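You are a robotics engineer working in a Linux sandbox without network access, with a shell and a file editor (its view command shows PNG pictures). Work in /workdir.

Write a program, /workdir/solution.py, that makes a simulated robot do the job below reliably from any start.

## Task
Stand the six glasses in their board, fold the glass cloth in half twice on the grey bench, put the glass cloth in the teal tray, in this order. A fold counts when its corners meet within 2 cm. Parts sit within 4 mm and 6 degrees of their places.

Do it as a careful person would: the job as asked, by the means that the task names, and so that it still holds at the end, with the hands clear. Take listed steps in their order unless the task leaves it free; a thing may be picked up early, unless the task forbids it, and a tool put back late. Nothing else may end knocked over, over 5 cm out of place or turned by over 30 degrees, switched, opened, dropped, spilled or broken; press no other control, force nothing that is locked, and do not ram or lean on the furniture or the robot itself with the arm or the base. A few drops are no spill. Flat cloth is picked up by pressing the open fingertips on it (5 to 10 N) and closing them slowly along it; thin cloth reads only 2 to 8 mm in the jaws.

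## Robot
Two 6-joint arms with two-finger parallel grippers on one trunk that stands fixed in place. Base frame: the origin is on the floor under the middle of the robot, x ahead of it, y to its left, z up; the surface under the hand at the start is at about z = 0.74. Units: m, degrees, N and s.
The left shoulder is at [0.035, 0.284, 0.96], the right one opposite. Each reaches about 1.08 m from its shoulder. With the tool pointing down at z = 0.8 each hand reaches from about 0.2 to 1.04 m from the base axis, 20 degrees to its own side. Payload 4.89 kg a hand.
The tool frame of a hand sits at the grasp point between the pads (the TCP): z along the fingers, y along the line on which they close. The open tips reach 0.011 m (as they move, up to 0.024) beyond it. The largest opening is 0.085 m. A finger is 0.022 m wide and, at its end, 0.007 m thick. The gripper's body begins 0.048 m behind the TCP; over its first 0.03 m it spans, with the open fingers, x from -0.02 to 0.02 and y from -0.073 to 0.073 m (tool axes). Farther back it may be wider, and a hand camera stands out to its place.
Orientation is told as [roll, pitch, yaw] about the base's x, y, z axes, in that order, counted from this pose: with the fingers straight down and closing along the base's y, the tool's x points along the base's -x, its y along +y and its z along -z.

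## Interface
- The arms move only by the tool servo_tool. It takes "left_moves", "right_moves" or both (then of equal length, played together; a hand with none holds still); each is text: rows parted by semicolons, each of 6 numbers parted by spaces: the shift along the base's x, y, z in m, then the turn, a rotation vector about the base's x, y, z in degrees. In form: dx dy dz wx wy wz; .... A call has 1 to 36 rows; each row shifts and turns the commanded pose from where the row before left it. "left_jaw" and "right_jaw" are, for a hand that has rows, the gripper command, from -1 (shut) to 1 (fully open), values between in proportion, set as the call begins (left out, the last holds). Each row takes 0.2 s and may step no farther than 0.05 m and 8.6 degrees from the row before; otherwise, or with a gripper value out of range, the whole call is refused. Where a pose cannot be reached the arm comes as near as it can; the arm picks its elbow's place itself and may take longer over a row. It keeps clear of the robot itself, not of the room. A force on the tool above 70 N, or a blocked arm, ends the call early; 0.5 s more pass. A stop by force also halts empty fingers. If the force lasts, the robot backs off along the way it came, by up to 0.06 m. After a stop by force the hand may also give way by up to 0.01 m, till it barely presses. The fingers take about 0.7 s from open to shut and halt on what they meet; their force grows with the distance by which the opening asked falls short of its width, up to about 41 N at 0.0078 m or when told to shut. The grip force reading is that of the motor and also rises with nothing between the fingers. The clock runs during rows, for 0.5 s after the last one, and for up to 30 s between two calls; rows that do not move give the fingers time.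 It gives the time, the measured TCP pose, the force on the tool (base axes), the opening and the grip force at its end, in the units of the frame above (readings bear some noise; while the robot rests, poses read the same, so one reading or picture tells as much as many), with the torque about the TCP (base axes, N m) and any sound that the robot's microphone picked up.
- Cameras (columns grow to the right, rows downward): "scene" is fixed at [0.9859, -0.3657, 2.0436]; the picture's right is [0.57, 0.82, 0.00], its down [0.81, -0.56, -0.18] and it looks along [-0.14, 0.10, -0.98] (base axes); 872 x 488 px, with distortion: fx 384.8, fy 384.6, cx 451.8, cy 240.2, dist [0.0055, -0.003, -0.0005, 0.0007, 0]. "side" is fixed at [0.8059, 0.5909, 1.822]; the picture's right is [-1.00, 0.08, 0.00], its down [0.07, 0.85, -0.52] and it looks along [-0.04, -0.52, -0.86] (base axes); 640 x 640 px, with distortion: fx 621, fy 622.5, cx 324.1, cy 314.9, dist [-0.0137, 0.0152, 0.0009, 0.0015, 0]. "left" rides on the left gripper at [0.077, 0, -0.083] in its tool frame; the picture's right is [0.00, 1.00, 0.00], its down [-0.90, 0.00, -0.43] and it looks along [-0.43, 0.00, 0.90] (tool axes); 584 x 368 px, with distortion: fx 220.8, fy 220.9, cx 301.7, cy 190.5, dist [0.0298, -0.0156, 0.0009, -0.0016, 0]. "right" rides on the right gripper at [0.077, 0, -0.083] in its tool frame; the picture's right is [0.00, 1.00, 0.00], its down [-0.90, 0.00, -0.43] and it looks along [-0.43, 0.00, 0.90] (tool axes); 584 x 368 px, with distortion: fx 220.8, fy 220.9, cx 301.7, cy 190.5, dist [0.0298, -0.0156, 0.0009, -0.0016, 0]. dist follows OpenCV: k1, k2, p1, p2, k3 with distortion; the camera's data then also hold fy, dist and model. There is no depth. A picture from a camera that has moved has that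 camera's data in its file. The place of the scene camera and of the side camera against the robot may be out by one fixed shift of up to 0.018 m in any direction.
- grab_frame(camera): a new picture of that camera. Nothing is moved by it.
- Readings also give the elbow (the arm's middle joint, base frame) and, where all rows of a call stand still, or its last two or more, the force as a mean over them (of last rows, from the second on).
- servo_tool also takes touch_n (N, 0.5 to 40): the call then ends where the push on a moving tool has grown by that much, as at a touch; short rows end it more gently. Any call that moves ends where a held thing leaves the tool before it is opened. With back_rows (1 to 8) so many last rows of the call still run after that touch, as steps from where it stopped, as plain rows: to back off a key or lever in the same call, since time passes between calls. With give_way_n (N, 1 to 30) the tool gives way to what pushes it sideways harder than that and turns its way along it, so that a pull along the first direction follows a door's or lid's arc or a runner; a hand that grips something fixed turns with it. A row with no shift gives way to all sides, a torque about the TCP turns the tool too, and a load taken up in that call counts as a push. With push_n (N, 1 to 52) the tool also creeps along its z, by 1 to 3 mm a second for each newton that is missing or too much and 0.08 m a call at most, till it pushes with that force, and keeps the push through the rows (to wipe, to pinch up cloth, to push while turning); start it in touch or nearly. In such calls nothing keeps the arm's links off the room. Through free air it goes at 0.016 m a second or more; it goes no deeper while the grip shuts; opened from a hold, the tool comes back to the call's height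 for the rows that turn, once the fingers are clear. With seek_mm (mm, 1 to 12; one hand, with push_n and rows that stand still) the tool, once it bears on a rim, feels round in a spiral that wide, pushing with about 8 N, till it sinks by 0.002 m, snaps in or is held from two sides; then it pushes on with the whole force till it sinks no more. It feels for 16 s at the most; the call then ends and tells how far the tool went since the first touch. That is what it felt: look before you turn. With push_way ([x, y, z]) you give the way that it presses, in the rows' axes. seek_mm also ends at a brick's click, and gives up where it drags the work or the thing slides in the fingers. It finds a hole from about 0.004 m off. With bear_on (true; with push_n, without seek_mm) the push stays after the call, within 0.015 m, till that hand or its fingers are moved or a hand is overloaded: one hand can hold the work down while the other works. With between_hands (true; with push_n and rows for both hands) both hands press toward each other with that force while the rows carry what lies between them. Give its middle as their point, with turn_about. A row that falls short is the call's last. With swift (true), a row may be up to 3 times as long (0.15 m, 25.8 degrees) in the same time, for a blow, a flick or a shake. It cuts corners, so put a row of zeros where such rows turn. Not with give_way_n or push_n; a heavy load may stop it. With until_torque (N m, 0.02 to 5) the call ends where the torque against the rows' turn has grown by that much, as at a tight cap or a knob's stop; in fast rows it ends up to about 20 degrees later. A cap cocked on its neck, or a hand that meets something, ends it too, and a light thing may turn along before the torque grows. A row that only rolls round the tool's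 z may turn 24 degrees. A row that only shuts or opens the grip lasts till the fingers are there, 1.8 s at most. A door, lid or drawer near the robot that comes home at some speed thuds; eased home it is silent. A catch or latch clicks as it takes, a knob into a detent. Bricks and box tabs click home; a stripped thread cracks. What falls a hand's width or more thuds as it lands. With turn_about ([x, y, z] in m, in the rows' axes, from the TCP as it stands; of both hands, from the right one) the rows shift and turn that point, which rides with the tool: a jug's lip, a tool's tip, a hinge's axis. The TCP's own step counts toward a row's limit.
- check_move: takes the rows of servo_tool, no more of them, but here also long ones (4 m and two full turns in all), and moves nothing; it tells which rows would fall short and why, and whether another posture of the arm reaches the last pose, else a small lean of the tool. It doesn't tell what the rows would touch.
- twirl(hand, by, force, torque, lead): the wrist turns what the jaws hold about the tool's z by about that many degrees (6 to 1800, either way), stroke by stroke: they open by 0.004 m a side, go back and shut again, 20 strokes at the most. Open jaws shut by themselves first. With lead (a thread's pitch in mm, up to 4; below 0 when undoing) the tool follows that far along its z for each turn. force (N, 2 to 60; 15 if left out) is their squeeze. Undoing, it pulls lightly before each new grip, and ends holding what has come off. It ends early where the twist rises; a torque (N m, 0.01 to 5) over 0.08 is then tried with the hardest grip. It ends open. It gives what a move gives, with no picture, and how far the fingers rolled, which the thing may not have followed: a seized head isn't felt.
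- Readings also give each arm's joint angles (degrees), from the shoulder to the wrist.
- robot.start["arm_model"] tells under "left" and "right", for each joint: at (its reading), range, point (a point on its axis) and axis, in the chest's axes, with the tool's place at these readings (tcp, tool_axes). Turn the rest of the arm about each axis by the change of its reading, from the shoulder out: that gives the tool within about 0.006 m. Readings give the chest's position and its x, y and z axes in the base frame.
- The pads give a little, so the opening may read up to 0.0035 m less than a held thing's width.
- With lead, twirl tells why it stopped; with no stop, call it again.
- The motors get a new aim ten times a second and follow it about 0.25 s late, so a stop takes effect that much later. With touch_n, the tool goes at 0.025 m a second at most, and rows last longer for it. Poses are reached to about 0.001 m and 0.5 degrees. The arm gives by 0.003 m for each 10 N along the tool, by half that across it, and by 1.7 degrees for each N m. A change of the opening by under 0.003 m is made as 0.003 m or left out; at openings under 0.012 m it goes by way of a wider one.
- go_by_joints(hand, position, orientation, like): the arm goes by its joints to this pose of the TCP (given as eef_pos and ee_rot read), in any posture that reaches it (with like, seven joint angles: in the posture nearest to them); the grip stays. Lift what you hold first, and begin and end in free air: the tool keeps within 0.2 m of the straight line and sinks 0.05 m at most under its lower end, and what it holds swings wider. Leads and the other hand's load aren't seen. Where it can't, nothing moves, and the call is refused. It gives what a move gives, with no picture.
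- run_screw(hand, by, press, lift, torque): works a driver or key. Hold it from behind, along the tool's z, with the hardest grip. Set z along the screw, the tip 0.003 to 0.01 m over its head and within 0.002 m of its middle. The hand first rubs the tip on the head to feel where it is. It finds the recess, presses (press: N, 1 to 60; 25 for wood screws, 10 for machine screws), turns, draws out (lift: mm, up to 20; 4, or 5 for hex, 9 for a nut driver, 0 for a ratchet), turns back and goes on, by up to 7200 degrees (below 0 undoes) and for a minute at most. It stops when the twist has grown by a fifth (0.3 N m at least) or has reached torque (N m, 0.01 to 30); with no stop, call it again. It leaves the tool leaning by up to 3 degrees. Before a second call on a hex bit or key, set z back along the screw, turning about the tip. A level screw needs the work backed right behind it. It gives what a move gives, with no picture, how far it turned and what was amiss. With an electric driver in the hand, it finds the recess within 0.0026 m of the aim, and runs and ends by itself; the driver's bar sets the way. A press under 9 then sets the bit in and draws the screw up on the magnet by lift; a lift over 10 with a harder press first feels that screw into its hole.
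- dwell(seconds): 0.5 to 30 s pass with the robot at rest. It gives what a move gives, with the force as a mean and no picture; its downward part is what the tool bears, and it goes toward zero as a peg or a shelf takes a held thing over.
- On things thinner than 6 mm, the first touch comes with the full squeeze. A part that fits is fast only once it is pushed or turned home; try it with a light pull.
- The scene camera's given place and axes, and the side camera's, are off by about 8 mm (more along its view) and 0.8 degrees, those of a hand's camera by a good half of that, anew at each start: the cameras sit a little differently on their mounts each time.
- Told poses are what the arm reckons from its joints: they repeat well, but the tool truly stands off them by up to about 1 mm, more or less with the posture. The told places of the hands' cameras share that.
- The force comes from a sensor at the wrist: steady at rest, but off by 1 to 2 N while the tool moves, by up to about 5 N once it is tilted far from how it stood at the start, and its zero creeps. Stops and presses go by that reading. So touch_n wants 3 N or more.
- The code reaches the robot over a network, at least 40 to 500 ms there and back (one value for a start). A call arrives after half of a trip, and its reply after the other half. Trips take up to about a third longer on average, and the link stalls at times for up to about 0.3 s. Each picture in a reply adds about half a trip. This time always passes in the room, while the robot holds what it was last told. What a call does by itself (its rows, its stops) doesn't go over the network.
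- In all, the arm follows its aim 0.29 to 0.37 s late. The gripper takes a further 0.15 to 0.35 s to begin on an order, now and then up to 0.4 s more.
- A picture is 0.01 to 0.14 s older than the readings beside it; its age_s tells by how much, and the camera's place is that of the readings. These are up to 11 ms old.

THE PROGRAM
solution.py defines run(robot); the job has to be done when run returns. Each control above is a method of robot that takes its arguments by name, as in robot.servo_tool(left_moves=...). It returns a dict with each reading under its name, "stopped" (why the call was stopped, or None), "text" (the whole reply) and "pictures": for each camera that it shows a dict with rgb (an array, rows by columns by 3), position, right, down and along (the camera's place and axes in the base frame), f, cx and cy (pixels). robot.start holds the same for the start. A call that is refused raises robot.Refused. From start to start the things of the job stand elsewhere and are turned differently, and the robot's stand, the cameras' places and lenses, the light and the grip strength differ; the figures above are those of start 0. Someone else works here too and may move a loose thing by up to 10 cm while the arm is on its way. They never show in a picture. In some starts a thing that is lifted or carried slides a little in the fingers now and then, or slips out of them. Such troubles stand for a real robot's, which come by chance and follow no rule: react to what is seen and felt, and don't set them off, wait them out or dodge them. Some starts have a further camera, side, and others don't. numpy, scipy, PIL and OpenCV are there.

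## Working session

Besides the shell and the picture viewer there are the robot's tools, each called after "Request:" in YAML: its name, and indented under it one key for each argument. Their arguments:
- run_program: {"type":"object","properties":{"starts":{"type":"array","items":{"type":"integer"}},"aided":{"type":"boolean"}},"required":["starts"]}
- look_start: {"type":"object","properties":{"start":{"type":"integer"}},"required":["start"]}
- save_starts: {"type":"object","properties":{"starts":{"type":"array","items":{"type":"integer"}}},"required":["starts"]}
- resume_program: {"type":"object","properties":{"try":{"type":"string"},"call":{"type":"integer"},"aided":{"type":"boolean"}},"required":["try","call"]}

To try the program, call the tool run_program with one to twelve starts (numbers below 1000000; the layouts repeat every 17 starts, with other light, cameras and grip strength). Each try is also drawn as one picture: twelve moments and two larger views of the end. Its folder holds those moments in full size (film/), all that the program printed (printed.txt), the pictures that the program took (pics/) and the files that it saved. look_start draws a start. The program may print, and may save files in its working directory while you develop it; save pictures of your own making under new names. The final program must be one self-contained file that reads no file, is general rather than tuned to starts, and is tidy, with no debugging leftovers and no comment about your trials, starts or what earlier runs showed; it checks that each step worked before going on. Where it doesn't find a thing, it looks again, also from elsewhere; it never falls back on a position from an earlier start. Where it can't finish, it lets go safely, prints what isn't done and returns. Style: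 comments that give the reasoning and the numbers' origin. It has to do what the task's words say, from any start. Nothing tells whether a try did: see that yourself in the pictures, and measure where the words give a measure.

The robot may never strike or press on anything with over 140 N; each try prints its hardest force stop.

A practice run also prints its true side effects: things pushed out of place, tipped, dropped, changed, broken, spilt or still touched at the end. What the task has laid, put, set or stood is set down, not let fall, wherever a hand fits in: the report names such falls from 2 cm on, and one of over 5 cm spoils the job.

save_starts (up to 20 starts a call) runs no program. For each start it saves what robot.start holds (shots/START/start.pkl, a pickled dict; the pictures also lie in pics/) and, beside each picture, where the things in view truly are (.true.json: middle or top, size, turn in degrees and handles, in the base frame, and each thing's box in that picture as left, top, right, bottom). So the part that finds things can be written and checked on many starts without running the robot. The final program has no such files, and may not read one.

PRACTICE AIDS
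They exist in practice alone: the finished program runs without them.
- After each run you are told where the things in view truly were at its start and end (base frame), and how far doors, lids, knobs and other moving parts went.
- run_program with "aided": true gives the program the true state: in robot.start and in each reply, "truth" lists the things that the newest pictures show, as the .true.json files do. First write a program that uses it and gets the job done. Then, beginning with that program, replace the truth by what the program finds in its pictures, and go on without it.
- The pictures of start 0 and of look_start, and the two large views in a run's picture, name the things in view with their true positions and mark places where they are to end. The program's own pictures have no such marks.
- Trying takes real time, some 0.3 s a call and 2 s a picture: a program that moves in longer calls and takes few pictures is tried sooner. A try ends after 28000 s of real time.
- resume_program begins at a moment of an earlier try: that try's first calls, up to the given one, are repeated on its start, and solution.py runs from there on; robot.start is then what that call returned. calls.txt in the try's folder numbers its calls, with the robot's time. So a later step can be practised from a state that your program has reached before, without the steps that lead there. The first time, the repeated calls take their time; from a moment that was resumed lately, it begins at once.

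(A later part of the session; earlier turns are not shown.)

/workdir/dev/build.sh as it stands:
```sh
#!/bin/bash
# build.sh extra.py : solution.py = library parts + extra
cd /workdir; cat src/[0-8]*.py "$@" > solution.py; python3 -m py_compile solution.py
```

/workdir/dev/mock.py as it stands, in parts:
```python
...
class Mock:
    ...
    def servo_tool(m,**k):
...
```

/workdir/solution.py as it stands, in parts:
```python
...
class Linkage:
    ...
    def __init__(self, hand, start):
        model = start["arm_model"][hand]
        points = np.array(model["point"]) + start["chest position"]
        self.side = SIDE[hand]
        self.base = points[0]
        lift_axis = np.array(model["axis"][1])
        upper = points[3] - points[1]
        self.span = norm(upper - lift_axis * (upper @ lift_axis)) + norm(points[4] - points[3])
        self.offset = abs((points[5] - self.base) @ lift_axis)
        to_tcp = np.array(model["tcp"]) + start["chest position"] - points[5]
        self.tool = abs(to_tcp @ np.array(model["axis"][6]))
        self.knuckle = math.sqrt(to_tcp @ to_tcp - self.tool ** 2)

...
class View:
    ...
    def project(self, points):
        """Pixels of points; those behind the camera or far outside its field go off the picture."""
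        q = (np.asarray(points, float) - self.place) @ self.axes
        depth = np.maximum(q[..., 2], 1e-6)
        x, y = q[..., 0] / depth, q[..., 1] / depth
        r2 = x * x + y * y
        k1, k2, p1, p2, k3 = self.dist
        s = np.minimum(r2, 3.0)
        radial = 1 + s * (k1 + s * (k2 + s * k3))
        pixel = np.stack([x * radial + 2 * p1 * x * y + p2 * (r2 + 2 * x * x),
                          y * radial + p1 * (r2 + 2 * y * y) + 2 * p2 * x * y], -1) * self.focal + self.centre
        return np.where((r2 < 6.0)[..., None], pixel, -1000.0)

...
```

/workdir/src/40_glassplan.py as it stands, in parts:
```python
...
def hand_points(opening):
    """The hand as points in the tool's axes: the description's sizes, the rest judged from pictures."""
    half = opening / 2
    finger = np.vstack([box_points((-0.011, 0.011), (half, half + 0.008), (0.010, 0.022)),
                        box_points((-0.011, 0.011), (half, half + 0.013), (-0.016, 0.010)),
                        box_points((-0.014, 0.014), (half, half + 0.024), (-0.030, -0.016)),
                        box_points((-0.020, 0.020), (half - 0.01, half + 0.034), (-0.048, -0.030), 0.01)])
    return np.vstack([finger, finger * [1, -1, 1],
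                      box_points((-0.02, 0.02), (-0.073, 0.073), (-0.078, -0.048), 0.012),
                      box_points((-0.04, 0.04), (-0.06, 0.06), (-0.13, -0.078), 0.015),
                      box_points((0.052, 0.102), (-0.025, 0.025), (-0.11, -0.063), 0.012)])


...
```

View /workdir/pics/m.png

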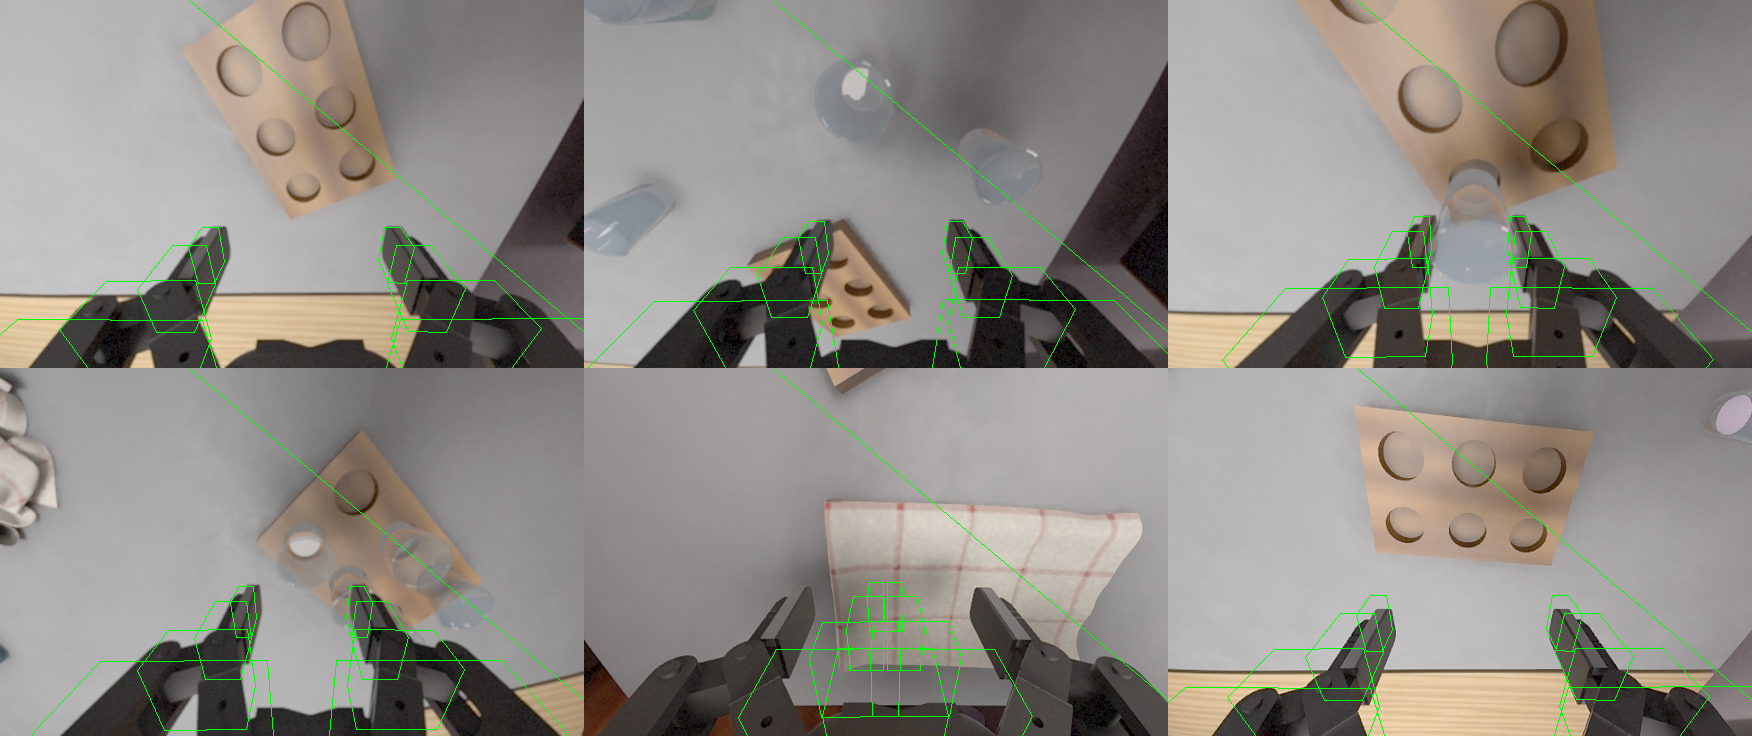

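```bash
cd /workdir; mkdir -p old; cp -r src old/src_v1; cp dev/cl.py dev/qg.py old/; rm src/40_glassplan.py
cat > src/10_core.py <<'E'
import itertools
import math

import cv2
import numpy as np
from scipy import ndimage
from scipy.optimize import least_squares
from scipy.spatial.transform import Rotation

HANDS = ("left", "right")
SIDE = {"left": 1.0, "right": -1.0}
OTHER = {"left": "right", "right": "left"}

# From the robot's description.
TOP = 0.74                                  # the bench top
OPEN = 0.085                                # the largest opening
TOOL_DOWN = np.diag([-1.0, 1.0, -1.0])      # the tool's axes with the fingers straight down
CAMERA = np.array([0.077, 0.0, -0.083])     # a hand's camera in the tool's axes

# The things of the job, as measured.
BENCH = (0.68, 1.18)
BOARD = (0.196, 0.132, 0.02)
HOLE_PITCH, HOLE_DEPTH = 0.064, 0.014
GLASS_HEIGHT, RIM_RADIUS, FOOT_RADIUS = 0.06, 0.02275, 0.017
TRAY = (0.30, 0.23, 0.025)
TRAY_FLOOR = TOP + 0.004
LONG, SHORT = 0.432, 0.294                  # the cloth's sides


class Trouble(Exception):
    """A step that cannot be done; the text says why."""


# ---------------------------------------------------------------- geometry

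def norm(v):
    return float(np.linalg.norm(v))


def unit(v):
    v = np.asarray(v, float)
    return v / max(norm(v), 1e-9)


def heading(degrees):
    return np.array([math.cos(math.radians(degrees)), math.sin(math.radians(degrees))])


def bearing(v):
    return math.degrees(math.atan2(v[1], v[0]))


def across(v):
    return np.array([-v[1], v[0]])


def wrap(degrees, period=360.0):
    return (degrees + period / 2) % period - period / 2


def nearest_turn(degrees, near, period=360.0):
    return near + wrap(degrees - near, period)


def at(xy, z):
    """Points of the plane (one or many) lifted to height z."""
    xy = np.asarray(xy, float)[..., :2]
    return np.concatenate([xy, np.broadcast_to(np.asarray(z, float), xy.shape[:-1])[..., None]], -1)


def rectangle(place, size):
    """Corners, counter-clockwise, of a rectangle at (x, y, bearing of its first side)."""
    signs = np.array([(1, 1), (-1, 1), (-1, -1), (1, -1)]) * np.array(size[:2]) / 2
    along = heading(place[2])
    return np.asarray(place[:2]) + signs[:, :1] * along + signs[:, 1:] * across(along)


# A hand's pose is six numbers: the TCP, the lean (the way in which the fingers swing out of the
# vertical, as long as its angle in degrees) and the yaw. The yaw is not wrapped, so it tells which way
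# round to turn. The jaws close across heading(yaw), and the camera sits on the side of -heading(yaw).

def pose(xy, z, yaw=0.0, lean=(0.0, 0.0)):
    return np.array([xy[0], xy[1], z, lean[0], lean[1], yaw], float)


def swing(lean):
    """The rotation that swings a downward axis out by a lean."""
    return Rotation.from_rotvec([lean[1], -lean[0], 0.0], degrees=True)


def turn_of(p):
    return swing(p[3:5]) * Rotation.from_euler("z", p[5], degrees=True)


def axes(p):
    """The tool's axes (columns) at a pose."""
    return turn_of(p).as_matrix() @ TOOL_DOWN


def shifted(p, xy=(0.0, 0.0), up=0.0):
    return p + np.array([xy[0], xy[1], up, 0, 0, 0])


def raised(p, up):
    return shifted(p, up=up)


def placed(point, in_tool, yaw, lean):
    """The pose that brings a point of the tool to a point of the room."""
    p = pose(point, point[2], yaw, lean)
    p[:3] -= axes(p) @ np.asarray(in_tool, float)
    return p


def tip_reach(opening):
    """How far the fingertips stand beyond the TCP: they swing forward as they close (measured by touch)."""
    return float(np.interp(opening, [0, 0.02, 0.043, 0.066, OPEN], [0.024, 0.0236, 0.0217, 0.017, 0.011]))


def finger_boxes(opening):
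    """Both fingers as boxes (ranges of x, y, z) in the tool's axes; the links are judged from pictures."""
    half, end = opening / 2, tip_reach(opening)
    finger = [((-0.011, 0.011), (half - 0.001, half + 0.008), (end - 0.015, end)),
              ((-0.012, 0.012), (half - 0.001, half + 0.015), (end - 0.038, end - 0.015)),
              ((-0.016, 0.016), (half - 0.006, half + 0.024), (end - 0.055, end - 0.038)),
              ((-0.020, 0.020), (half - 0.016, half + 0.034), (end - 0.075, end - 0.055))]
    return finger + [(x, (-y[1], -y[0]), z) for x, y, z in finger]


# ---------------------------------------------------------------- the arms

class Linkage:
    """Reach of one arm in the posture that it starts in, from the link lengths in arm_model."""

    def __init__(self, hand, start):
        model = start["arm_model"][hand]
        points = np.array(model["point"]) + start["chest position"]
        self.side = SIDE[hand]
        self.base = points[0]
        lift_axis = np.array(model["axis"][1])
        upper = points[3] - points[1]
        self.span = norm(upper - lift_axis * (upper @ lift_axis)) + norm(points[4] - points[3])
        self.offset = abs((points[5] - self.base) @ lift_axis)
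        to_tcp = np.array(model["tcp"]) + start["chest position"] - points[5]
        self.tool = abs(to_tcp @ np.array(model["axis"][6]))
        self.knuckle = math.sqrt(to_tcp @ to_tcp - self.tool ** 2)

    def outward(self, xy):
        return unit(np.asarray(xy)[:2] - self.base[:2])

    def solve(self, p):
        """Spare reach (m) and the bearing of the arm's plane at a pose."""
        z = axes(p)[:, 2]
        wrist = p[:3] - self.tool * z
        out = (wrist - self.base)[:2]
        turn = bearing(out) + self.side * math.degrees(math.asin(min(1.0, self.offset / norm(out))))
        normal = at(across(heading(turn)), 0.0)
        joint = wrist - self.knuckle * unit(np.cross(z, normal)) + self.side * self.offset * normal
        return self.span - norm(joint - self.base), turn

    def reaches(self, p, spare=0.01):
        """True if the elbow stays a little bent and the last joint within 170 of its 175 degrees."""
        left_over, turn = self.solve(p)
        return left_over >= spare and abs(p[5] - turn) <= 170.0

    def eased(self, point, in_tool, yaw, lean=(0.0, 0.0)):
        """Like placed, with the fingers swung outward as far as it takes to reach."""
        for degrees in range(0, 72, 2):
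            p = placed(point, in_tool, yaw, np.asarray(lean) + degrees * self.outward(point))
            if self.solve(p)[0] >= 0.02:
                break
        return p


class Arms:
    """Moves both hands along way points and keeps the newest readings."""

    def __init__(self, robot):
        self.robot = robot
        self.reading = robot.start
        self.linkage = {h: Linkage(h, robot.start) for h in HANDS}
        self.aim = {h: np.zeros(6) for h in HANDS}
        self.resync()

    def measured(self, hand):
        turn = Rotation.from_euler("xyz", self.reading[hand + "_ee_rot"], degrees=True)
        down = turn.apply([0.0, 0.0, -1.0])
        lean = unit(down[:2]) * math.degrees(math.atan2(norm(down[:2]), -down[2]))
        yaw = bearing((swing(lean).inv() * turn).apply([1.0, 0.0, 0.0]))
        place = self.reading[hand + "_eef_pos"]
        return pose(place, place[2], nearest_turn(yaw, self.aim[hand][5]), lean)

    def width(self, hand):
        return self.reading[hand + "_grip_width"]

    def force(self, hand):
        return np.array(self.reading.get(hand + "_mean force", self.reading[hand + "_contact_force"]))

    def resync(self, hands=HANDS):
        """Takes the resting pose in free air as the commanded one, so that errors do not add up."""
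        for h in hands:
            self.aim[h] = self.measured(h)

    def go(self, ways, speed=0.23, opening=None, wait=0, ramp=1, **options):
        """Moves the hands through their way points together; returns why it was stopped, or None.

        ways maps a hand to one pose or a list of poses (lists of equal length). speed is in m/s,
        opening (m, by hand) is set as the move begins, wait adds so many rows at rest, and the speed
        builds up and dies down over ramp rows, which keeps what is carried from swinging.
        """
        tracks = {h: np.vstack([self.aim[h], np.reshape(w, (-1, 6))]) for h, w in ways.items()}
        # A row lasts 0.2 s and may hold 0.05 m and 8.6 degrees; 7 leaves room for turns about two axes.
        legs = np.max([np.maximum(np.linalg.norm(np.diff(t[:, :3], axis=0), axis=1) / (0.2 * speed),
                                  np.linalg.norm(np.diff(t[:, 3:], axis=0), axis=1) / 7.0)
                       for t in tracks.values()], axis=0)
        knots = np.concatenate([[0.0], np.cumsum(legs + 1e-9)])
        pace = np.ones(0)
        while pace.sum() < knots[-1] - 1e-6:
            row = np.arange(1, len(pace) + 2)
            pace = np.minimum(1.0, np.minimum(row, row[::-1]) / (ramp + 1))
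        marks = np.concatenate([[0.0], np.cumsum(pace) / max(pace.sum(), 1e-9) * knots[-1],
                                [knots[-1]] * (wait if len(pace) else max(wait, 1))])
        poses = {h: np.stack([np.interp(marks, knots, t[:, k]) for k in range(6)], 1) for h, t in tracks.items()}
        jaws = {h + "_jaw": float(np.clip(2 * w / OPEN - 1, -1, 1)) for h, w in (opening or {}).items()}
        for first in range(0, len(marks) - 1, 36):
            part = {h: p[first:first + 37] for h, p in poses.items()}
            rows = {h + "_moves": self.rows(p) for h, p in part.items()}
            self.reading = self.robot.servo_tool(**rows, **jaws, **options)
            stopped = self.reading["stopped"]
            for h, p in part.items():
                self.aim[h] = p[-1].copy()
                if stopped or "push_n" in options:
                    # The robot has put the commanded pose where the tool got to, less the arm's give
                    # of 0.3 mm for each newton.
                    self.aim[h][:3] = self.measured(h)[:3]
                    self.aim[h][2] -= 0.0003 * max(0.0, self.force(h)[2])
                    if stopped and np.ptp(p[:, 3:], axis=0).max() > 0.1:
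                        self.aim[h][5] = self.yaw_after_stop(h, p)
                        self.aim[h][3:] = self.measured(h)[3:]
            if stopped:
                return stopped
            jaws = {}
        return None

    def yaw_after_stop(self, hand, poses):
        """The yaw of the row that a stopped hand got to, which tells the whole turns in its reading."""
        now = self.measured(hand)
        return min(poses[:, 5], key=lambda yaw: abs(wrap(yaw - now[5])))

    @staticmethod
    def rows(poses):
        steps = [np.r_[b[:3] - a[:3], (turn_of(b) * turn_of(a).inv()).as_rotvec(degrees=True)]
                 for a, b in zip(poses, poses[1:])]
        return ";".join(" ".join("%.6f" % v for v in step) for step in steps)

    def grip(self, opening, wait=4, **options):
        """Sets the opening of the hands named, at rest."""
        return self.go({h: self.aim[h] for h in opening}, opening=opening, wait=wait, **options)

    def travel(self, goals, opening=None, clear=TOP + 0.12):
        """Takes empty hands to poses: first up to the height that clears everything, last down."""
        def lifted(hand, p):
            return self.linkage[hand].eased(at(p, max(p[2], clear)), (0, 0, 0), p[5], p[3:5]) if p[2] < clear else p

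        ways = {h: [lifted(h, self.aim[h]), lifted(h, p), p] for h, p in goals.items()}
        stopped = self.go(ways, opening=opening, wait=1)
        if stopped:
            raise Trouble("an arm was stopped on its way: " + stopped)
        self.resync(goals)

    def park(self, hands=HANDS):
        """Draws the hands back to their own sides, short of the bench and out of the other's way."""
        self.travel({h: pose((0.40, 0.42 * SIDE[h]), TOP + 0.30) for h in hands})
E
cat > src/20_cam.py <<'E'


# ---------------------------------------------------------------- the cameras

class View:
    """One picture of a hand's camera, with the camera's place and the picture's colours.

    Colours are told as tints, logarithms of ratios of the channels against those of the bench's grey.
    Shade does not change them: wood reads yellow above 0.6, the cloth about 0.2, a glass about -0.15,
    and the tray reads red far below 0.
    """

    def __init__(self, hand, picture, tool, opening):
        self.hand, self.tool, self.opening = hand, tool, opening
        self.rgb = cv2.GaussianBlur(np.asarray(picture["rgb"])[..., :3].astype(np.float32), (0, 0), 0.6)
        self.focal = np.array([picture["f"], picture.get("fy", picture["f"])], float)
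        self.centre = np.array([picture["cx"], picture["cy"]], float)
        self.dist = np.array(picture.get("dist", np.zeros(5)), float)
        self.told_place = np.array(picture["position"], float)
        told = np.stack([picture["right"], picture["down"], picture["along"]], 1)
        self.told_axes = Rotation.from_matrix(told).as_matrix()
        self.set_mount(np.zeros(6))

    def set_mount(self, mount):
        """Corrects the told place by a shift (m) and a turn (radians) in the camera's axes."""
        self.place = self.told_place + self.told_axes @ mount[:3]
        self.axes = self.told_axes @ Rotation.from_rotvec(mount[3:]).as_matrix()

    def develop(self, grey):
        """Works out the tints, and the pixels that tell something: not black, not the hand's own fingers."""
        balanced = self.rgb / grey
        log = np.log(balanced + 4.0)
        self.yellow = (log[..., 0] + log[..., 1]) / 2 - log[..., 2]
        self.red = log[..., 0] - log[..., 1]
        self.light = balanced.mean(2) / np.percentile(balanced.mean(2), 75)
        own = np.zeros(self.light.shape, np.uint8)
        own[int(0.9 * len(own)):] = 1                   # the palm fills the lowest tenth
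        for box in finger_boxes(self.opening):
            corners = self.tool[:3] + np.array(list(itertools.product(*box))) @ axes(self.tool).T
            cv2.fillConvexPoly(own, cv2.convexHull(self.project(corners).astype(np.int32)), 1)
        self.unhidden = cv2.dilate(own, np.ones((9, 9), np.uint8)) == 0
        self.clear = self.unhidden & (cv2.GaussianBlur(self.light, (0, 0), 1.0) > 0.2)

    def project(self, points):
        """Pixels of points; those behind the camera or far outside its field go off the picture."""
        q = (np.asarray(points, float) - self.place) @ self.axes
        depth = np.maximum(q[..., 2], 1e-6)
        x, y = np.clip(q[..., 0] / depth, -9, 9), np.clip(q[..., 1] / depth, -9, 9)
        r2 = np.minimum(x * x + y * y, 3.0)             # the lens model holds to the picture's corners
        k1, k2, p1, p2, k3 = self.dist
        radial = 1 + r2 * (k1 + r2 * (k2 + r2 * k3))
        pixel = np.stack([x * radial + 2 * p1 * x * y + p2 * (r2 + 2 * x * x),
                          y * radial + p1 * (r2 + 2 * y * y) + 2 * p2 * x * y], -1) * self.focal + self.centre
        return np.where(q[..., 2:] > 1e-3, pixel, -1000.0)

    def shadow(self, points, z=TOP):
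        """Where the lines of sight through points meet the level plane at height z."""
        ray = np.asarray(points, float) - self.place
        return self.place[:2] + ray[..., :2] * (z - self.place[2]) / np.minimum(ray[..., 2:], -1e-3)

    @staticmethod
    def sample(image, pixels):
        """Values of an image at pixels; zero off the picture."""
        pixels = np.asarray(pixels, np.float32)
        flat = pixels.reshape(-1, 2)
        count = len(flat)
        flat = np.vstack([flat, np.zeros((1024 - count % 1024, 2), np.float32)]).reshape(-1, 1024, 2)
        got = cv2.remap(np.asarray(image, np.float32), flat, None, cv2.INTER_LINEAR)
        return got.reshape((-1,) + image.shape[2:])[:count].reshape(pixels.shape[:-1] + image.shape[2:])


class Grid:
    """Square cells on a level plane; a map on it has x down its rows and y along its columns."""

    def __init__(self, low, high, cell):
        self.low, self.cell = np.array(low, float), cell
        self.shape = tuple(np.ceil((np.array(high) - self.low) / cell).astype(int))
        self.xy = np.moveaxis(np.indices(self.shape), 0, -1) * cell + self.low

    def index(self, xy):
        return (np.asarray(xy)[..., :2] - self.low) / self.cell

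    def read(self, image, xy, outside=0.0):
        where = np.moveaxis(self.index(xy), -1, 0)
        got = ndimage.map_coordinates(np.asarray(image, np.float32), where.reshape(2, -1), order=1, cval=outside)
        return got.reshape(where.shape[1:])

    def peak(self, image):
        return self.xy[np.unravel_index(np.argmax(image), self.shape)]

    def fill(self, polygon):
        mask = np.zeros(self.shape, np.uint8)
        cv2.fillPoly(mask, [np.round(self.index(polygon)[:, ::-1] * 16).astype(np.int32)], 1, shift=4)
        return mask.astype(bool)

    def depth(self, mask):
        """The distance to a mask's border: above zero inside it, below zero outside."""
        if mask.all() or not mask.any():
            return np.where(mask, 1.0, -1.0)
        return (ndimage.distance_transform_edt(mask) - ndimage.distance_transform_edt(~mask)) * self.cell

    def mosaic(self, views, image_of, z, valid_of=lambda view: view.clear):
        """The mean of the views' images on the plane at height z, and the cells that any of them saw."""
        total, weight = np.zeros(self.shape), np.zeros(self.shape)
        points = at(self.xy, z)
        for view in views:
            pixels = view.project(points)
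            # A view counts by the pixels that it spends on a cell.
            share = (view.sample(valid_of(view), pixels) > 0.99) / np.linalg.norm(points - view.place, axis=2) ** 3
            total += share * view.sample(image_of(view), pixels)
            weight += share
        return total / np.maximum(weight, 1e-9), weight > 0


class Eyes:
    """Takes the pictures, and keeps each camera's mount and the colour that it gives the bench."""

    # The middle of what the fingers leave free lies 10 degrees from the tool's axis.
    SIGHT = np.array([-math.sin(math.radians(10)), 0.0, math.cos(math.radians(10))])

    def __init__(self, arms):
        self.arms = arms
        self.mount = {h: np.zeros(6) for h in HANDS}
        self.grey = {}

    def look(self, hand):
        picture = self.arms.robot.grab_frame(camera=hand)["pictures"][hand]
        view = View(hand, picture, self.arms.measured(hand), self.arms.width(hand))
        view.set_mount(self.mount[hand])
        if hand not in self.grey:
            # The bench fills most of what lies before the robot, so the median is its colour.
            pixels = view.project(at(Grid((0.6, -0.4), (1.05, 0.4), 0.005).xy, TOP))
            rgb = view.sample(view.rgb, pixels).reshape(-1, 3)
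            rgb = rgb[rgb.mean(1) > 0.5 * np.percentile(rgb.mean(1), 90)]
            self.grey[hand] = np.median(rgb / rgb.mean(1, keepdims=True), axis=0).astype(np.float32)
        view.develop(self.grey[hand])
        return view

    def viewpoint(self, hand, target, distance, yaw, slant=(0.0, 0.0)):
        """A pose that shows a point from a distance: from straight above, or with a slant where asked or needed."""
        return self.arms.linkage[hand].eased(target, CAMERA + distance * self.SIGHT, yaw, slant - 10 * heading(yaw))

    def look_at(self, hand, target, distance, yaw, slant=(0.0, 0.0)):
        self.arms.travel({hand: self.viewpoint(hand, target, distance, yaw, np.asarray(slant))}, {hand: OPEN})
        return self.look(hand)


# ---------------------------------------------------------------- fitting a body's outline to pictures

def outline_steps(view, vertices, sign, reach):
    """Looks for the step in tint across the outline of a convex body, up to reach pixels to either side.

    sign is 1 for a body that is yellower than what lies round it, -1 for one that is bluer. It gives, for
    the points of the outline that the view shows: their mix of the vertices, their outward normals, the
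    pixels of the strongest step, and that step's height.
    """
    hull = cv2.convexHull(view.shadow(vertices).astype(np.float32), returnPoints=False)[:, 0]
    hull = np.append(hull, hull[0])
    lengths = np.concatenate([[0.0], np.cumsum(np.linalg.norm(np.diff(vertices[hull], axis=0), axis=1))])
    every = 4.0 * norm(vertices.mean(0) - view.place) / view.focal[0]       # about four pixels
    marks = np.interp(np.arange(every / 2, lengths[-1], every), lengths, np.arange(len(hull)))
    side, part = marks.astype(int), (marks % 1)[:, None]
    first, second = np.eye(len(vertices))[hull[side]], np.eye(len(vertices))[hull[side + 1]]
    mix = first * (1 - part) + second * part
    pixels = view.project(mix @ vertices)
    along = view.project((mix + 0.01 * (second - first)) @ vertices) - pixels
    along /= np.maximum(np.linalg.norm(along, axis=1, keepdims=True), 1e-9)
    normals = np.stack([-along[:, 1], along[:, 0]], 1)
    offsets = np.arange(-reach - 3, reach + 3.01, 0.5)
    probes = (pixels[:, None, None] + offsets[:, None, None] * normals[:, None, None]
              + np.array([-1.5, 0.0, 1.5])[:, None] * along[:, None, None])
    valid = view.sample(view.clear, probes).min(2) > 0.99
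    # The slope of a smoothed profile, scaled so that a sharp step gives its height.
    steps = -sign * 2.5 * math.sqrt(2 * math.pi) * ndimage.gaussian_filter1d(
        view.sample(view.yellow, probes).mean(2), 2.5, axis=1, order=1, mode="nearest")
    valid = ndimage.minimum_filter1d(valid, 11, axis=1)
    best = np.argmax(np.where(valid, steps, -1.0)[:, 6:-6], axis=1) + 6
    rows = np.arange(len(best))
    before, here, after = (steps[rows, best + k] for k in (-1, 0, 1))
    fine = np.clip((after - before) / np.maximum(2 * (2 * here - before - after), 1e-9), -1, 1)
    shown = valid[:, len(offsets) // 2] & (np.abs(normals).sum(1) > 0.5)
    found = pixels + (offsets[best] + 0.5 * fine)[:, None] * normals
    return mix[shown], normals[shown], found[shown], here[shown]


def fit_outline(views, body, guess, spread, sign, least_step, reaches):
    """Moves the numbers of body(numbers) -> vertices till its outline lies on the steps in all views.

    spread is how far each number may well be off its guess. It gives the numbers and the share of the
    visible outline that lies on a step; that share is 0 if little of the outline is in view.
    """
    guess, spread = np.asarray(guess, float), np.asarray(spread, float)
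    change = np.zeros(len(guess))
    for reach in reaches:
        found = [outline_steps(view, body(guess + change * spread), sign, reach) for view in views]
        strong = np.concatenate([steps for _, _, _, steps in found]) > least_step

        def misses(change):
            vertices = body(guess + change * spread)
            return np.concatenate([np.sum((view.project(mix @ vertices) - pixels) * normals, axis=1)
                                   for view, (mix, normals, pixels, _) in zip(views, found)])

        if strong.sum() < 8:
            return guess, 0.0
        change = least_squares(lambda c: np.r_[misses(c)[strong], 0.5 * c], change, loss="cauchy",
                               f_scale=max(0.6, reach / 4)).x
    return guess + change * spread, float(np.mean(strong & (np.abs(misses(change)) < 1.5)))
E
cat > src/30_bench.py <<'E'


# ---------------------------------------------------------------- what is on the bench

def board_vertices(place):
    corners = rectangle(place, BOARD)
    return np.vstack([at(corners, TOP), at(corners, TOP + BOARD[2])])


def holes_of(place):
    along = heading(place[2])
    return [place[:2] + HOLE_PITCH * (i * along + j * across(along)) for i in (-1, 0, 1) for j in (-0.5, 0.5)]


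def glass_vertices(foot, lean=(0.0, 0.0)):
    """A glass as a cone, by the middle of its foot and the way in which its mouth leans."""
    circle = np.array([heading(a) for a in range(0, 360, 12)])
    cone = np.vstack([at(FOOT_RADIUS * circle, 0.0), at(RIM_RADIUS * circle, GLASS_HEIGHT)])
    return foot + swing(-np.asarray(lean)).apply(cone)


def fit_board(views, guess, reaches=(16, 8, 4, 3)):
    return fit_outline(views, board_vertices, guess, (0.02, 0.02, 8.0), 1, 0.2, reaches)


def fit_glass(views, xy, foot=TOP, reaches=(8, 4, 3)):
    return fit_outline(views, lambda p: glass_vertices(at(p, foot)), xy[:2], (0.02, 0.02), -1, 0.035, reaches)


class Bench:
    """Maps of the bench: its edges, the board, the tray, the cloth and the glasses."""

    def __init__(self, arms, eyes):
        self.arms, self.eyes = arms, eyes
        self.grid = Grid((0.25, -0.85), (1.35, 0.8), 0.004)
        self.edge = self.left = self.board = self.tray = None

    def overview(self, hands, depths=(0.62, 0.92)):
        """Pictures from 0.45 m up, each hand over its own half of the bench."""
        views = []
        for x in depths:
            self.arms.travel({h: self.eyes.viewpoint(h, (x, 0.28 * SIDE[h], TOP), 0.45, 0.0, np.array([12.0, 0.0]))
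                              for h in hands}, {h: OPEN for h in hands})
            views += [self.eyes.look(h) for h in hands]
        return views

    def find_edges(self, views):
        """The bench's near and left edges: where the dark floor ends. The robot stands square to it."""
        light, seen = self.grid.mosaic(views, lambda v: np.log(v.light + 0.05), TOP, lambda v: v.unhidden)
        x, y = self.grid.xy[:, 0, 0], self.grid.xy[0, :, 1]
        seen = ndimage.minimum_filter(seen, 7)

        def strongest(axis, sign, ticks, span, strip):
            slope = np.where(seen, sign * ndimage.gaussian_filter(light, 1.0, order=(1 - axis, axis)), 0.0)
            profile = np.median(np.compress(strip, slope, 1 - axis), 1 - axis) * (ticks > span[0]) * (ticks < span[1])
            k = int(np.argmax(profile))
            if profile[k] < 0.05:
                return None
            return float(np.average(ticks[k - 2:k + 3], weights=np.maximum(profile[k - 2:k + 3], 0.0)))

        self.edge = strongest(0, 1, x, (0.3, 0.75), np.abs(y) < 0.4)
        if self.edge is not None:
            self.left = strongest(1, -1, y, (0.3, 0.78), (x > self.edge + 0.05) & (x < self.edge + 0.45))
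        return self.edge is not None and self.left is not None

    def top(self, margin=0.0):
        """The cells of the bench top."""
        middle = (self.edge + BENCH[0] / 2, self.left - BENCH[1] / 2, 0.0)
        return self.grid.fill(rectangle(middle, np.array(BENCH) - 2 * margin))

    def find_rectangle(self, views, likeness, size):
        """The place of a rectangle that is filled with a colour and has none of it round it, or None."""
        evidence = self.grid.mosaic(views, lambda v: 2.0 * likeness(v) - 1.0, TOP + size[2])[0] * self.top()
        stamp = Grid((-0.222, -0.222), (0.222, 0.222), self.grid.cell)
        best = (0.0, None)
        for angle in range(-90, 90, 3):
            inside = stamp.fill(rectangle((-0.002, -0.002, angle), size))
            ring = stamp.fill(rectangle((-0.002, -0.002, angle), np.array(size) + 0.05)) & ~inside
            score = cv2.filter2D(evidence, -1, (inside / inside.sum() - ring / ring.sum()) / 2)
            if score.max() > best[0]:
                best = (score.max(), np.r_[self.grid.peak(score), angle])
        # 1 is a perfect match; bare bench gives 0, and half of the thing hidden 0.5.
        return best[1] if best[0] > 0.45 else None

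    def find_board(self, views):
        rough = self.find_rectangle(views, lambda v: v.yellow > 0.35, BOARD)
        if rough is not None:
            self.board = fit_board(views, rough)[0]
        return rough is not None

    def find_tray(self, views):
        rough = self.find_rectangle(views, lambda v: v.red < -0.25, TRAY)
        if rough is not None:
            self.tray = rough
        return rough is not None

    def calibrate(self):
        """Finds how both cameras truly sit on their mounts, from views of the board out of several poses."""
        middle, views = at(self.board, TOP + BOARD[2]), []
        self.arms.park(["left"])
        out = bearing(self.arms.linkage["right"].outward(middle))
        for distance, turn in ((0.38, 0.0), (0.24, 50.0), (0.24, -50.0)):
            views.append(self.eyes.look_at("right", middle, distance, out + turn))
        self.arms.park(["right"])
        for distance, yaw in ((0.34, 0.0), (0.2, 80.0), (0.22, -20.0), (0.2, -120.0)):
            views.append(self.eyes.look_at("left", middle, distance, yaw))
        self.find_board(views)

        def body(numbers):
            self.eyes.mount = {"left": numbers[3:9], "right": numbers[9:]}
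            for view in views:
                view.set_mount(self.eyes.mount[view.hand])
            return board_vertices(numbers[:3])

        # The description gives a hand's camera 4 to 5 mm and about half a degree of error.
        spread = [0.02, 0.02, 8.0] + 2 * ([0.004] * 3 + [0.008] * 3)
        numbers, share = fit_outline(views, body, np.r_[self.board, np.zeros(12)], spread, 1, 0.2, (16, 8, 4, 3))
        self.board = numbers[:3]
        return share

    def glass_spots(self, views):
        """Places on the bench that look like a glass, the clearest first."""
        def bluish(view):
            return np.clip(-view.yellow / 0.15, 0.0, 1.0) * (view.red > -0.2)

        score = ndimage.gaussian_filter(self.grid.mosaic(views, bluish, TOP + 0.04)[0] * self.top(-0.01), 2.5)
        spots = []
        while score.max() > 0.3 and len(spots) < 10:
            spots.append((self.grid.peak(score), score.max()))
            score[np.linalg.norm(self.grid.xy - spots[-1][0], axis=2) < 0.045] = 0.0
        return spots
E
cat > dev/aid.py <<'E'

import time, json, pickle
np.set_printoptions(precision=4,suppress=True,linewidth=200)
class Spy:
    """dev only: passes calls on, keeps the truth, logs"""
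    def __init__(s,r):
        s.r=r; s.start=r.start; s.Refused=r.Refused; s.T={}; s.last=[]; s.note(r.start); s.t0=time.time(); s.n=0; s.t=r.start.get('t') or 0
    def note(s,o):
        if o.get('truth'):
            s.last=o['truth']
            for t in o['truth']: s.T[t['name']]=t
    def __getattr__(s,n):
        f=getattr(s.r,n)
        def g(**k):
            o=f(**k); s.note(o); s.n+=1; s.t=o.get('t') or s.t
            if o.get('stopped') and 'as much as was asked' not in o['stopped']: print('   [%d t=%.1f]'%(s.n,s.t),'STOP',o['stopped'][:90])
            snd=[l[:140] for l in o.get('text','').split('\n') if 'sound' in l or 'heard' in l or 'short' in l or 'could not' in l]
            if snd: print('   [%d]'%s.n,snd)
            return o
        return g
    def things(s,name): return [t for t in s.last if t['name']==name]
_look=Eyes.look
def _logged(self,hand):
    v=_look(self,hand); r=self.arms.robot
    with open('looks.jsonl','a') as f: f.write(json.dumps(dict(n=r.n,t=r.t,hand=hand,tool=v.tool.tolist(),opening=v.opening,mount=list(self.mount[hand]),grey=self.grey[hand].tolist(),truth=r.last))+'\n')
    return v
Eyes.look=_logged
E
cat > dev/x.py <<'E'

def run(robot):
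    robot=Spy(robot); A=Arms(robot); E=Eyes(A); B=Bench(A,E)
    V=B.overview(HANDS); print(B.find_edges(V),B.edge,B.left,B.find_board(V),B.board,B.find_tray(V),B.tray)
    print('share',B.calibrate(),B.board,robot.T['tasting board']['centre'],robot.T['tasting board']['yaw'])
    V=B.overview(['left'])
    for xy,sc in B.glass_spots(V)[:6]:
        p,sh=fit_glass(V,xy)
        g=np.array(min(robot.things('tasting glass'),key=lambda t:norm(t['centre'][:2]-p))['centre'][:2])
        A.travel({'left':A.linkage['left'].eased(at(g,0.84),(0,0,0),np.random.uniform(-90,90))},{'left':0.066})
        q,sh2=fit_glass([E.look('left')],p); print('%.2f'%sc,(1000*(p-g)).round(1),'%.2f'%sh,(1000*(q-g)).round(1),'%.2f'%sh2)
        V2=V; robot.last=robot.last
E
cat > dev/lib.py <<'E'
import glob,json,pickle,os,sys
_src=''.join(open(f).read() for f in sorted(glob.glob('/workdir/src/[0-8]*.py')))
open('/tmp/allsrc.py','w').write(_src); exec(compile(_src,'/tmp/allsrc.py','exec'))
np.set_printoptions(precision=4,suppress=True,linewidth=160)
def loadpic(f):
    p=json.load(open(f[:-4]+'.json')); p['rgb']=cv2.imread(f)[...,::-1].copy(); return p
def looks(run,mount=True,only=None):
    """views of a run, as the program saw them"""
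    d=glob.glob('/workdir/runs/'+run)[0]; out=[]
    for l in open(glob.glob(d+'/**/looks.jsonl',recursive=True)[0]):
        j=json.loads(l)
        if only is not None and j['n'] not in only: continue
        F=sorted(glob.glob(d+'/pics/*_%s.png'%j['hand']),key=lambda x:int(os.path.basename(x).split('_')[0]))
        f=min(F,key=lambda f:norm(np.array(json.load(open(f[:-4]+'.json'))['position'])-np.array(j['tool'][:3])-axes(np.array(j['tool']))@CAMERA)+1e-3*abs(int(os.path.basename(f).split('_')[0])-j['n']-j.get('off',0)))
        v=View(j['hand'],loadpic(f),np.array(j['tool']),j['opening'])
        if mount: v.set_mount(np.array(j['mount']))
        v.develop(np.array(j['grey'],np.float32)); v.j=j; v.file=f; v.n=j['n']; out.append(v)
    return out
def truth(s):
    T={}; G=[]
    for c in ('scene','side','left','right'):
        for t in json.load(open(f'/workdir/shots/{s%17}/pics/000_{c}.true.json'))['things']:
            if t['name']=='tasting glass':
                if t['centre'] not in G: G.append(t['centre'])
            else: T[t['name']]=t
    T['glasses']=np.array(G); return T
def save(f,img): cv2.imwrite('/workdir/pics/'+f,np.clip(img,0,255).astype(np.uint8)[...,::-1] if img.ndim==3 else np.clip(img,0,255).astype(np.uint8))
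def tile(ims,cols):
    ims=[np.dstack([i]*3) if i.ndim==2 else i for i in ims]
    H=max(i.shape[0] for i in ims); W=max(i.shape[1] for i in ims); rows=(len(ims)+cols-1)//cols
    M=np.zeros((rows*H,cols*W,3),np.float32)
    for k,i in enumerate(ims): M[k//cols*H:k//cols*H+i.shape[0],k%cols*W:k%cols*W+i.shape[1]]=i
    return M
E
cat > /tmp/a.py <<'E'
exec(open('/workdir/dev/lib.py').read())
import time
# old pictures: rebuild tool pose from the camera's
def old(f,w,grey=None):
    p=loadpic(f); h=f[:-4].split('_')[-1]; R=np.stack([p['right'],p['down'],p['along']],1)@np.array([[0,1,0],[-0.902,0,-0.431],[-0.431,0,0.902]])
    class A: pass
    a=Arms.__new__(Arms); a.aim={h:np.zeros(6)}; a.reading={h+'_ee_rot':Rotation.from_matrix(R@TOOL_DOWN).as_euler('xyz',degrees=True),h+'_eef_pos':p['position']-R@CAMERA,h+'_grip_width':w}
    assert np.abs(axes(a.measured(h))-R).max()<0.003
    class Rb:
        def grab_frame(s,camera): return {'pictures':{h:p}}
    a.robot=Rb(); E.arms=a; return E.look(h)
for s in (0,1):
    E=Eyes(None); d=f'runs/004_start{s}/pics/'; T=truth(s)
    V=[old(d+'000_left.png',.085),old(d+'000_right.png',.085)]; B=Bench(None,E); t=time.time()
    W=[old(f,.085) for f in sorted(glob.glob(d+'0[01]*_*t.png'))[2:7]]
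    print(B.find_edges(V+W),B.edge,B.left,B.find_board(V+W),B.board,B.find_tray(V),B.tray,T['teal tray']['centre'],time.time()-t)
    def body(n):
        E.mount={'left':n[3:9],'right':n[9:]}
        for v in W: v.set_mount(E.mount[v.hand])
        return board_vertices(n[:3])
    n,sh=fit_outline(W,body,np.r_[B.board,np.zeros(12)],[0.02,0.02,8.0]+2*([0.004]*3+[0.008]*3),1,0.2,(16,8,4,3)); print(n,sh,T['tasting board']['centre'],T['tasting board']['yaw'],time.time()-t)
    V=[old(d+'000_left.png',.085)]
    for xy,sc in B.glass_spots(V):
        p,sh=fit_glass(V,xy); g=min(T['glasses'][:,:2],key=lambda g:norm(g-p)); print(xy,sc,1000*(p-g),sh)
E
python3 /tmp/a.py
```

```text
True 0.48065884301583034 0.44441496334480746 True [ 0.8897  0.165  25.8789] True [ 0.71 -0.43 -3.  ] [0.722, -0.43, 0.752] 0.8902664184570312
[ 0.8951  0.1663 29.2435 -0.0086  0.0012 -0.005  -0.0069  0.0386 -0.0474 -0.0175  0.0057 -0.0004 -0.0129  0.0594 -0.0332] 0.8842592592592593 [0.894, 0.167, 0.75] -154.0 1.05527663230896
[0.702 0.25 ] 0.6528422003800282 [14.2635 17.5637] 0.625
[ 0.622 -0.018] 0.6211951278634691 [19.2767  3.6154] 0.5483870967741935
[0.686 0.326] 0.6046155076320979 [14.3991 23.4698] 0.625
[0.602 0.102] 0.5931824951943179 [6.8755 7.0016] 0.5945945945945946
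[0.55  0.302] 0.5367925580839686 [-2.6507  4.8627] 0.5789473684210527Traceback (most recent call last):
  File "/tmp/a.py", line 16, in <module>
    print(B.find_edges(V+W),B.edge,B.left,B.find_board(V+W),B.board,B.find_tray(V),B.tray,T['teal tray']['centre'],time.time()-t)
                                          ~~~~~~~~~~~~^^^^^
  File "/tmp/allsrc.py", line 566, in find_board
    rough = self.find_rectangle(views, lambda v: v.yellow > 0.35, BOARD)
  File "/tmp/allsrc.py", line 553, in find_rectangle
    evidence = self.grid.mosaic(views, lambda v: 2.0 * likeness(v) - 1.0, TOP + size[2])[0] * self.top()
                                                                                              ~~~~~~~~^^
  File "/tmp/allsrc.py", line 548, in top
    middle = (self.edge + BENCH[0] / 2, self.left - BENCH[1] / 2, 0.0)
              ~~~~~~~~~~^~~~~~~~~~~~~~
TypeError: unsupported operand type(s) for +: 'NoneType' and 'float'
```

```bash
cd /workdir; cat > dev/x.py <<'E'

def run(robot):
    robot=Spy(robot); A=Arms(robot); E=Eyes(A); B=Bench(A,E)
    V=B.overview(HANDS); print(B.find_edges(V),B.edge,B.left,B.find_board(V),B.board,B.find_tray(V),B.tray)
    G=[np.array(t['centre'][:2]) for t in robot.start['truth'] if t['name']=='tasting glass']
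    print('share',B.calibrate(),B.board,robot.T['tasting board']['centre'],robot.T['tasting board']['yaw'])
    m=at(B.board,0.76)
    for yaw,sl in ((0,(25,0)),(-90,(0,-25)),(90,(0,25))): E.look_at('left',m,0.26,yaw,sl)
    V=B.overview(['left'])
    for k,g in enumerate(G):
        A.travel({'left':A.linkage['left'].eased(at(g,0.84),(0,0,0),(-90,-45,0,45,90,0)[k])},{'left':0.066}); E.look('left')
    print(robot.t)
E
bash dev/build.sh dev/aid.py dev/x.py; cd /tmp && python3 /workdir/dev/mock.py 0
```

```text
True 0.48005268186149336 0.44956834245495375 True [ 0.8846  0.1638 25.0515] True [ 0.706 -0.43  -6.   ]
share 1.0 [ 0.901   0.1713 25.4213] [0.894, 0.167, 0.75] -154.0
74.39999999999998
```

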